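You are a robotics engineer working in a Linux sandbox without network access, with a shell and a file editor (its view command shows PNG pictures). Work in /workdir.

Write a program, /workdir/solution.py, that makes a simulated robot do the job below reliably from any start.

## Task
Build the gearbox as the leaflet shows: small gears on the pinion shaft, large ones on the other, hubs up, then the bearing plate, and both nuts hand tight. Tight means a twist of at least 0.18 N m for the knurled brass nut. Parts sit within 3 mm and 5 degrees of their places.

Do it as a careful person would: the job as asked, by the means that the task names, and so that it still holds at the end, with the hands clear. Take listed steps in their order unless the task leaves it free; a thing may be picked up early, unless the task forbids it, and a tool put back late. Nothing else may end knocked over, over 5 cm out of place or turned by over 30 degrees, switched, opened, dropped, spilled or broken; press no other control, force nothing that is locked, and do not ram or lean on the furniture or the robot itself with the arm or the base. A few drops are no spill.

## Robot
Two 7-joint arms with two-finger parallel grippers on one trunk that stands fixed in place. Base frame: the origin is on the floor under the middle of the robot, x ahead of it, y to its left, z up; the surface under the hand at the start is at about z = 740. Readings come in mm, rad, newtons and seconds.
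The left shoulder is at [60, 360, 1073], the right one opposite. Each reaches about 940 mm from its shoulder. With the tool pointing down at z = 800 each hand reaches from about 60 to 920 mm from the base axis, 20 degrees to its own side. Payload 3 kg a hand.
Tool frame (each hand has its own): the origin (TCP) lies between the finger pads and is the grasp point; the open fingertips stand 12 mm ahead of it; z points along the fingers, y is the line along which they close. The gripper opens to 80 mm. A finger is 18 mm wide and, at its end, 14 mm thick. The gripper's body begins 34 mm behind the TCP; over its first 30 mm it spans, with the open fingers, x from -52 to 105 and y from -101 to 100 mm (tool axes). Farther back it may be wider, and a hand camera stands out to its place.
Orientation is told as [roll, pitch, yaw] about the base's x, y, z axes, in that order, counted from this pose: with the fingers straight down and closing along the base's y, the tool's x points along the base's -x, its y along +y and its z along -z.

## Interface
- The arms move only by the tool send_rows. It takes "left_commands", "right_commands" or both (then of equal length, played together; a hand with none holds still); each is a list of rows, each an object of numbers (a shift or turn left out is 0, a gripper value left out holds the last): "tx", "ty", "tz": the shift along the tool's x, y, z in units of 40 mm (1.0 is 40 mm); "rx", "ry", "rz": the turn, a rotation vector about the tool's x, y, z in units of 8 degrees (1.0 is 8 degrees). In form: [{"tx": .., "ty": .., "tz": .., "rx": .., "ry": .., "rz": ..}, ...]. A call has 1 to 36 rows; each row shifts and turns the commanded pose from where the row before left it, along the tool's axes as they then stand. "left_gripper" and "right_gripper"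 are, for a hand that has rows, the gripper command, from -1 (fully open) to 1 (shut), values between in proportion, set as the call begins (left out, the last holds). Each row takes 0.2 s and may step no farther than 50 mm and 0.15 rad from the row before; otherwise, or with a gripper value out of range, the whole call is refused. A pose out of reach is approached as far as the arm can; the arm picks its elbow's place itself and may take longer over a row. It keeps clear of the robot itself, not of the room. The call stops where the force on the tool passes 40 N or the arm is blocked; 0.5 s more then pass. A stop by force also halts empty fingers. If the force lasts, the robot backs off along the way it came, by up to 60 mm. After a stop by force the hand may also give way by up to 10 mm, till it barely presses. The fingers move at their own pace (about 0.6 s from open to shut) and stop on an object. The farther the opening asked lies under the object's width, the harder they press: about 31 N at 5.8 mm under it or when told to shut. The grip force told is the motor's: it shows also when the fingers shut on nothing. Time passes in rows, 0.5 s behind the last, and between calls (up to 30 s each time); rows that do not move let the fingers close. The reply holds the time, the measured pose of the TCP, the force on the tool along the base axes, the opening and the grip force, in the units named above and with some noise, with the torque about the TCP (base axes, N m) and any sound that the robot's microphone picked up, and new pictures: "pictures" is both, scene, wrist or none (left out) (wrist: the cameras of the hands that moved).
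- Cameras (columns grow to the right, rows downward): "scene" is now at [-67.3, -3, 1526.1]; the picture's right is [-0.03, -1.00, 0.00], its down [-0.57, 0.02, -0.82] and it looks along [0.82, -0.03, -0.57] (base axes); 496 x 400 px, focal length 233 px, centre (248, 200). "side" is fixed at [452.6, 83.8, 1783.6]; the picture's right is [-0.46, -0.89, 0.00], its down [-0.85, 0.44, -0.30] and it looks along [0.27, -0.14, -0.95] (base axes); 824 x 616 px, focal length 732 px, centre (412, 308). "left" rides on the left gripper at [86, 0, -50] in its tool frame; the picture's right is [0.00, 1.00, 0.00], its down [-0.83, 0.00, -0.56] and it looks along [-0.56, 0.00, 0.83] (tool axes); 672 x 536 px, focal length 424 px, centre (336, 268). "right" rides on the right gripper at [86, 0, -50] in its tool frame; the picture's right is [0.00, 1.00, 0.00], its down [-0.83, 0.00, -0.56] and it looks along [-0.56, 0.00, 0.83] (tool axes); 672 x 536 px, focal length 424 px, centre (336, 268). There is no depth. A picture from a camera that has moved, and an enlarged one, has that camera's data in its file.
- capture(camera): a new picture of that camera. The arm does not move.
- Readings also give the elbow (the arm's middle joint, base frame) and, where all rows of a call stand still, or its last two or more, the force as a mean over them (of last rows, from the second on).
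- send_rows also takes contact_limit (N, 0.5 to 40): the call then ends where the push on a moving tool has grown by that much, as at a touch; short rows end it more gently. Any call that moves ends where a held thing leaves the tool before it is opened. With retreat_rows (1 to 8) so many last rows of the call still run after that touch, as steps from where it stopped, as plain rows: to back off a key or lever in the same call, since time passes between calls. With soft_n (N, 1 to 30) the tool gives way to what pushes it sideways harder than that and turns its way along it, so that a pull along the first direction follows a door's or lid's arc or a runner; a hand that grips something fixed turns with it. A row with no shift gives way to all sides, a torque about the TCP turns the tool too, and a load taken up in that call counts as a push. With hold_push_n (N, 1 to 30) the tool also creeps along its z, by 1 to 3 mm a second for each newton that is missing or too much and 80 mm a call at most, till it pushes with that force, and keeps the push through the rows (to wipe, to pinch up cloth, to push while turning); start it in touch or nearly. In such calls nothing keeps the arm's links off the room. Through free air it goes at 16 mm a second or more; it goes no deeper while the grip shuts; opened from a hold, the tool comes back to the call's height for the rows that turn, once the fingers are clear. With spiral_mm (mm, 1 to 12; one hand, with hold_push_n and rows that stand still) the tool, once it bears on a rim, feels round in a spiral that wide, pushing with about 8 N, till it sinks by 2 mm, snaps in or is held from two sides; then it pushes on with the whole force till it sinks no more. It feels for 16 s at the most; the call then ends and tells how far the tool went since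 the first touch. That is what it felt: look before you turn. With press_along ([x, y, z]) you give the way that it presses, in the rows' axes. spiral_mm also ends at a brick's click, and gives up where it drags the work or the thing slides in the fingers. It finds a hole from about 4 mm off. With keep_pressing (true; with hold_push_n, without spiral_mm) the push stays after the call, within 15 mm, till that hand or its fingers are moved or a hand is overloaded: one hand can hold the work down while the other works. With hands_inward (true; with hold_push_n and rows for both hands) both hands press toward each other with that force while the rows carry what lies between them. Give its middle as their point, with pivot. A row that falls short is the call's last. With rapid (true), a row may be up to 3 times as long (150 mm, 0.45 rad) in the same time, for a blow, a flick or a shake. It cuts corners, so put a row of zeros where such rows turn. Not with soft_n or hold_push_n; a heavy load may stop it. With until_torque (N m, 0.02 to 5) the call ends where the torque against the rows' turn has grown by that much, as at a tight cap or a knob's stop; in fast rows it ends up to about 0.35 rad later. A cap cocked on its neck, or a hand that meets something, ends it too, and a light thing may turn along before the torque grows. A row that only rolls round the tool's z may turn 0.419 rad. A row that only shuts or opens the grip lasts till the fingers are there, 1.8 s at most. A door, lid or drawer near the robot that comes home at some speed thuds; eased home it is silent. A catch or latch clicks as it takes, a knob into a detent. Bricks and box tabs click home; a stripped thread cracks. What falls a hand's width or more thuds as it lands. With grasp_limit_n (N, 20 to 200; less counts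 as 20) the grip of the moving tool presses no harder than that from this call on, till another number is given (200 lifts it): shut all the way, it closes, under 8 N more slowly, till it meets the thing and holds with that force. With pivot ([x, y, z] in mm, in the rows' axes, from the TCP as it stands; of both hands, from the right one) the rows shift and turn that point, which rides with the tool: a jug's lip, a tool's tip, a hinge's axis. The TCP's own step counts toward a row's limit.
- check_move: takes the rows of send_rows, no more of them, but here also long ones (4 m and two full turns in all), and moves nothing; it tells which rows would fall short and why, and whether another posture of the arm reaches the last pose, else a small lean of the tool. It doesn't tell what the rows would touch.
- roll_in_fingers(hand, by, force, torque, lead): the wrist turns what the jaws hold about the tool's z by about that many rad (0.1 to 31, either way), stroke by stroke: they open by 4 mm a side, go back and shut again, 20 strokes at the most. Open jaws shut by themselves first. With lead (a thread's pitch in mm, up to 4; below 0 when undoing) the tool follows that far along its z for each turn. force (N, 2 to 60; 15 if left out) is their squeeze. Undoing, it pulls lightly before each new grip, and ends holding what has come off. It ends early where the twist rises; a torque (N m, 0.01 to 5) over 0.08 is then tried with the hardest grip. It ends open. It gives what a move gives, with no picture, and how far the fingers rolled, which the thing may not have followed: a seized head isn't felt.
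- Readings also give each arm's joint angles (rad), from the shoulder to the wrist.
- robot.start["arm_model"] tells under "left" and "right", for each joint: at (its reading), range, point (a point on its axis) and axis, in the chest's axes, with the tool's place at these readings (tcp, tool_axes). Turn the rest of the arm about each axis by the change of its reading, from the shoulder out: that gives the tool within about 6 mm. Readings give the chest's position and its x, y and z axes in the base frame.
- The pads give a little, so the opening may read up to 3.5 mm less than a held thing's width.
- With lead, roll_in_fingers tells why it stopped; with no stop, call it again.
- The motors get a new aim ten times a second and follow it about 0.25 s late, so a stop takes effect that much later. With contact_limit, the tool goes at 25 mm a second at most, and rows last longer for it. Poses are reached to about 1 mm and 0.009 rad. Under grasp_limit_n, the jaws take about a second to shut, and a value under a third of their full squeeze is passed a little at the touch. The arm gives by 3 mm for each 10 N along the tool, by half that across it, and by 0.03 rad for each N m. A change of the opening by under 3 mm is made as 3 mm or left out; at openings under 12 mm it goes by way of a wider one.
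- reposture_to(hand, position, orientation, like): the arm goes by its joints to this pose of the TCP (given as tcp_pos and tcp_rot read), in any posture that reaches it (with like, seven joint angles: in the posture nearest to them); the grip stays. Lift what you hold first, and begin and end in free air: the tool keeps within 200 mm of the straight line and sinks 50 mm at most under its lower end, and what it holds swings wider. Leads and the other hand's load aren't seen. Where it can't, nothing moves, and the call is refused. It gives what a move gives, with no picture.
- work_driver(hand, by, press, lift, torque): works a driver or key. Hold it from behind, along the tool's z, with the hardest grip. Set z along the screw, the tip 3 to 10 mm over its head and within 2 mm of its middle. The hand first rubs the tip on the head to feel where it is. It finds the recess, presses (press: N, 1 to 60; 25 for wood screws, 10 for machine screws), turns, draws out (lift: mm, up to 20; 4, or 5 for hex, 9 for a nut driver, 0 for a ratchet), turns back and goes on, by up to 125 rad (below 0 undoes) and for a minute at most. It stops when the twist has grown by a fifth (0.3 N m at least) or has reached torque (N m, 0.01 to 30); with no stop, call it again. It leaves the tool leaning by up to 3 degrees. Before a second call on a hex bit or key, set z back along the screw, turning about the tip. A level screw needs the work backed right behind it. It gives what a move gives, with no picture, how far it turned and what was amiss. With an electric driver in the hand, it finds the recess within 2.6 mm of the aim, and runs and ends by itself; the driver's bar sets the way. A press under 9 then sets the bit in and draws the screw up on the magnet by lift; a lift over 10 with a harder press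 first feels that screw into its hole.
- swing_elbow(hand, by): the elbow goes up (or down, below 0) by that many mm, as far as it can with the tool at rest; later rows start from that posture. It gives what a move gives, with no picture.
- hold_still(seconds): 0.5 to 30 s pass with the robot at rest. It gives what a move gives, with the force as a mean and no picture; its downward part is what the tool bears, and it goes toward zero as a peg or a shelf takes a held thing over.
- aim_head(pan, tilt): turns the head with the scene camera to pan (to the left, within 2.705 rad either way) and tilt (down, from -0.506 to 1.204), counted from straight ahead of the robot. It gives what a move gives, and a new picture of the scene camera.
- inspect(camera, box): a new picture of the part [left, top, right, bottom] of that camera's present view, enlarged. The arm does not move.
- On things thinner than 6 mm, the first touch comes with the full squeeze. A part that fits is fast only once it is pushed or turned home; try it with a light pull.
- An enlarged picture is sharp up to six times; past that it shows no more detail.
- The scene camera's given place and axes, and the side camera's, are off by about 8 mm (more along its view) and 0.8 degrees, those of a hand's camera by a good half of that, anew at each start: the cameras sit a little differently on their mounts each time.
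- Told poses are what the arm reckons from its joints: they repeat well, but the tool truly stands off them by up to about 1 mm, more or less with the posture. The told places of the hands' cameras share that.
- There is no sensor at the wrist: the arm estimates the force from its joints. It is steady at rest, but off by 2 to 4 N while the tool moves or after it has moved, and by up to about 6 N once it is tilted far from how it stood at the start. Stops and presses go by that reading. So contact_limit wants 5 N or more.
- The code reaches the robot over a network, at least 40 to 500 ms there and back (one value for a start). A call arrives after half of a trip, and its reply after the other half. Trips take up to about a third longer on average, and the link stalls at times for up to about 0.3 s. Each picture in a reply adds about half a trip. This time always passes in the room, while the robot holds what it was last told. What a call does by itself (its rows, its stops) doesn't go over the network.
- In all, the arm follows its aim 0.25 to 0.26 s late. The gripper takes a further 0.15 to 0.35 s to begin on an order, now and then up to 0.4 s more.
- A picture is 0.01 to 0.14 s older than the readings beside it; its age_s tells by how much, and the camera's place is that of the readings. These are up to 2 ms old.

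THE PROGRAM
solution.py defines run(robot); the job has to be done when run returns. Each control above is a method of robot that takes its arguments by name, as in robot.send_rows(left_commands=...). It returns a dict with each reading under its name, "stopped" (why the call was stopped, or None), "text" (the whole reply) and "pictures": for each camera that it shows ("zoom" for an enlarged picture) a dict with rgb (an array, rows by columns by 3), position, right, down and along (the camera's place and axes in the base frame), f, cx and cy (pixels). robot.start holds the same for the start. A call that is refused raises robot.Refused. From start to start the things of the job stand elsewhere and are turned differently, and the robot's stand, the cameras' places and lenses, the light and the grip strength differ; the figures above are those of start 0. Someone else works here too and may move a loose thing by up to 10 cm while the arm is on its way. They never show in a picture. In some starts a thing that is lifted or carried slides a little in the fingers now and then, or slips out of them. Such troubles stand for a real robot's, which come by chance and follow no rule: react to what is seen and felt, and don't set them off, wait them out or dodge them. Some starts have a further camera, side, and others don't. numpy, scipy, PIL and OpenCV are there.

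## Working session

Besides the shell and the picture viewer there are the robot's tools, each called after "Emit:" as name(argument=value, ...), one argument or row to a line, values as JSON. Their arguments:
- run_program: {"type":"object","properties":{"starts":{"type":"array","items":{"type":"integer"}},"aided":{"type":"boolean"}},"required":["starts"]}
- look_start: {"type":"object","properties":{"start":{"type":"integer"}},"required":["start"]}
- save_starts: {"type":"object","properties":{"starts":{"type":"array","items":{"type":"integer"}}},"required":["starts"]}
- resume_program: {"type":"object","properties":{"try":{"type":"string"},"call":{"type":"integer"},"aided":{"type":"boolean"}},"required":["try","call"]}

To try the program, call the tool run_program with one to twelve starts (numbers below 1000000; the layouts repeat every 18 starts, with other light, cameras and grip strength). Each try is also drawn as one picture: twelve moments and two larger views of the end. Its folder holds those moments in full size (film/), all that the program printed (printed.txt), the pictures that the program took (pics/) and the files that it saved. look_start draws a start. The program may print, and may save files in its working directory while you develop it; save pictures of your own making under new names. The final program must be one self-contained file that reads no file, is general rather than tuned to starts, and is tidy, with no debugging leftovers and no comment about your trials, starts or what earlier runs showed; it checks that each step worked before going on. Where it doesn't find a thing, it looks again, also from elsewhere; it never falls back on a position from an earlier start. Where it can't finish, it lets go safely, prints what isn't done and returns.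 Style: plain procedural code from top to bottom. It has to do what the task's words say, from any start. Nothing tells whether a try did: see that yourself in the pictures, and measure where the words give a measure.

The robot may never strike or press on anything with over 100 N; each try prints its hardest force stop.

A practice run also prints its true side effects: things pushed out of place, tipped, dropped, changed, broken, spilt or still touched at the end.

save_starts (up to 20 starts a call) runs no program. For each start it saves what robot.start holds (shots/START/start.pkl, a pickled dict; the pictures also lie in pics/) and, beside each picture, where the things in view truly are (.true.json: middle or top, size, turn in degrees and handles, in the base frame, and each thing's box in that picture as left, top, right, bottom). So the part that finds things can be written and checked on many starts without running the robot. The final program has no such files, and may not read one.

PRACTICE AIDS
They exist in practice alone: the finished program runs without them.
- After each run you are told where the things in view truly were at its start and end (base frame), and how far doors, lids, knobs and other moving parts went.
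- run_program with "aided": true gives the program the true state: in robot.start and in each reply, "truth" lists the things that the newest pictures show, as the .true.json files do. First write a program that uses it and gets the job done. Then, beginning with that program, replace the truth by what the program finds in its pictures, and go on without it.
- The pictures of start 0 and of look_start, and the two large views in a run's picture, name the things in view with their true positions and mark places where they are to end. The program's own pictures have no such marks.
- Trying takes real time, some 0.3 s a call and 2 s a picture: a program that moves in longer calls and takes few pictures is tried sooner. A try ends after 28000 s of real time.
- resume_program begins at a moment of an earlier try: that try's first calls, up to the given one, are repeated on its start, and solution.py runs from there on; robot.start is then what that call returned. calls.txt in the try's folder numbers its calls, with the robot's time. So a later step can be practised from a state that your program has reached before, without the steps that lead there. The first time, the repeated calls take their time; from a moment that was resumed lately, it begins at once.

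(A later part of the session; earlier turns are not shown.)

View /workdir/pics/a.png

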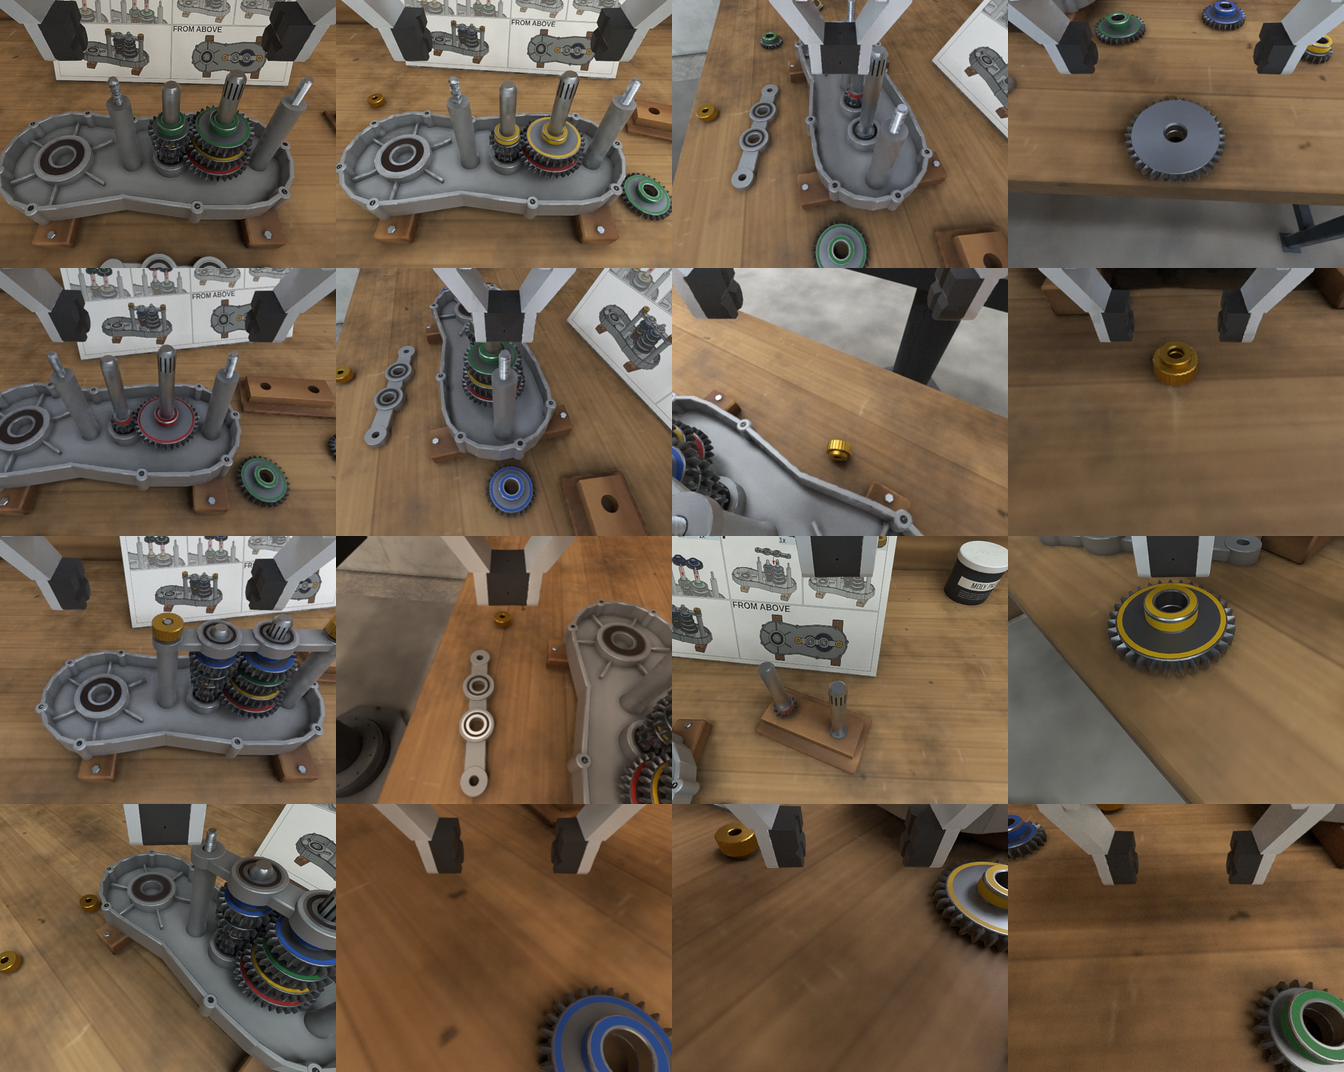

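```bash
cd /workdir; cmp solution.py runs/077_start181/solution.py && cmp solution.py runs/076_start158/solution.py && echo "solution.py is the file that was tried"; wc -l solution.py
```

```text
solution.py is the file that was tried
1657 solution.py
```

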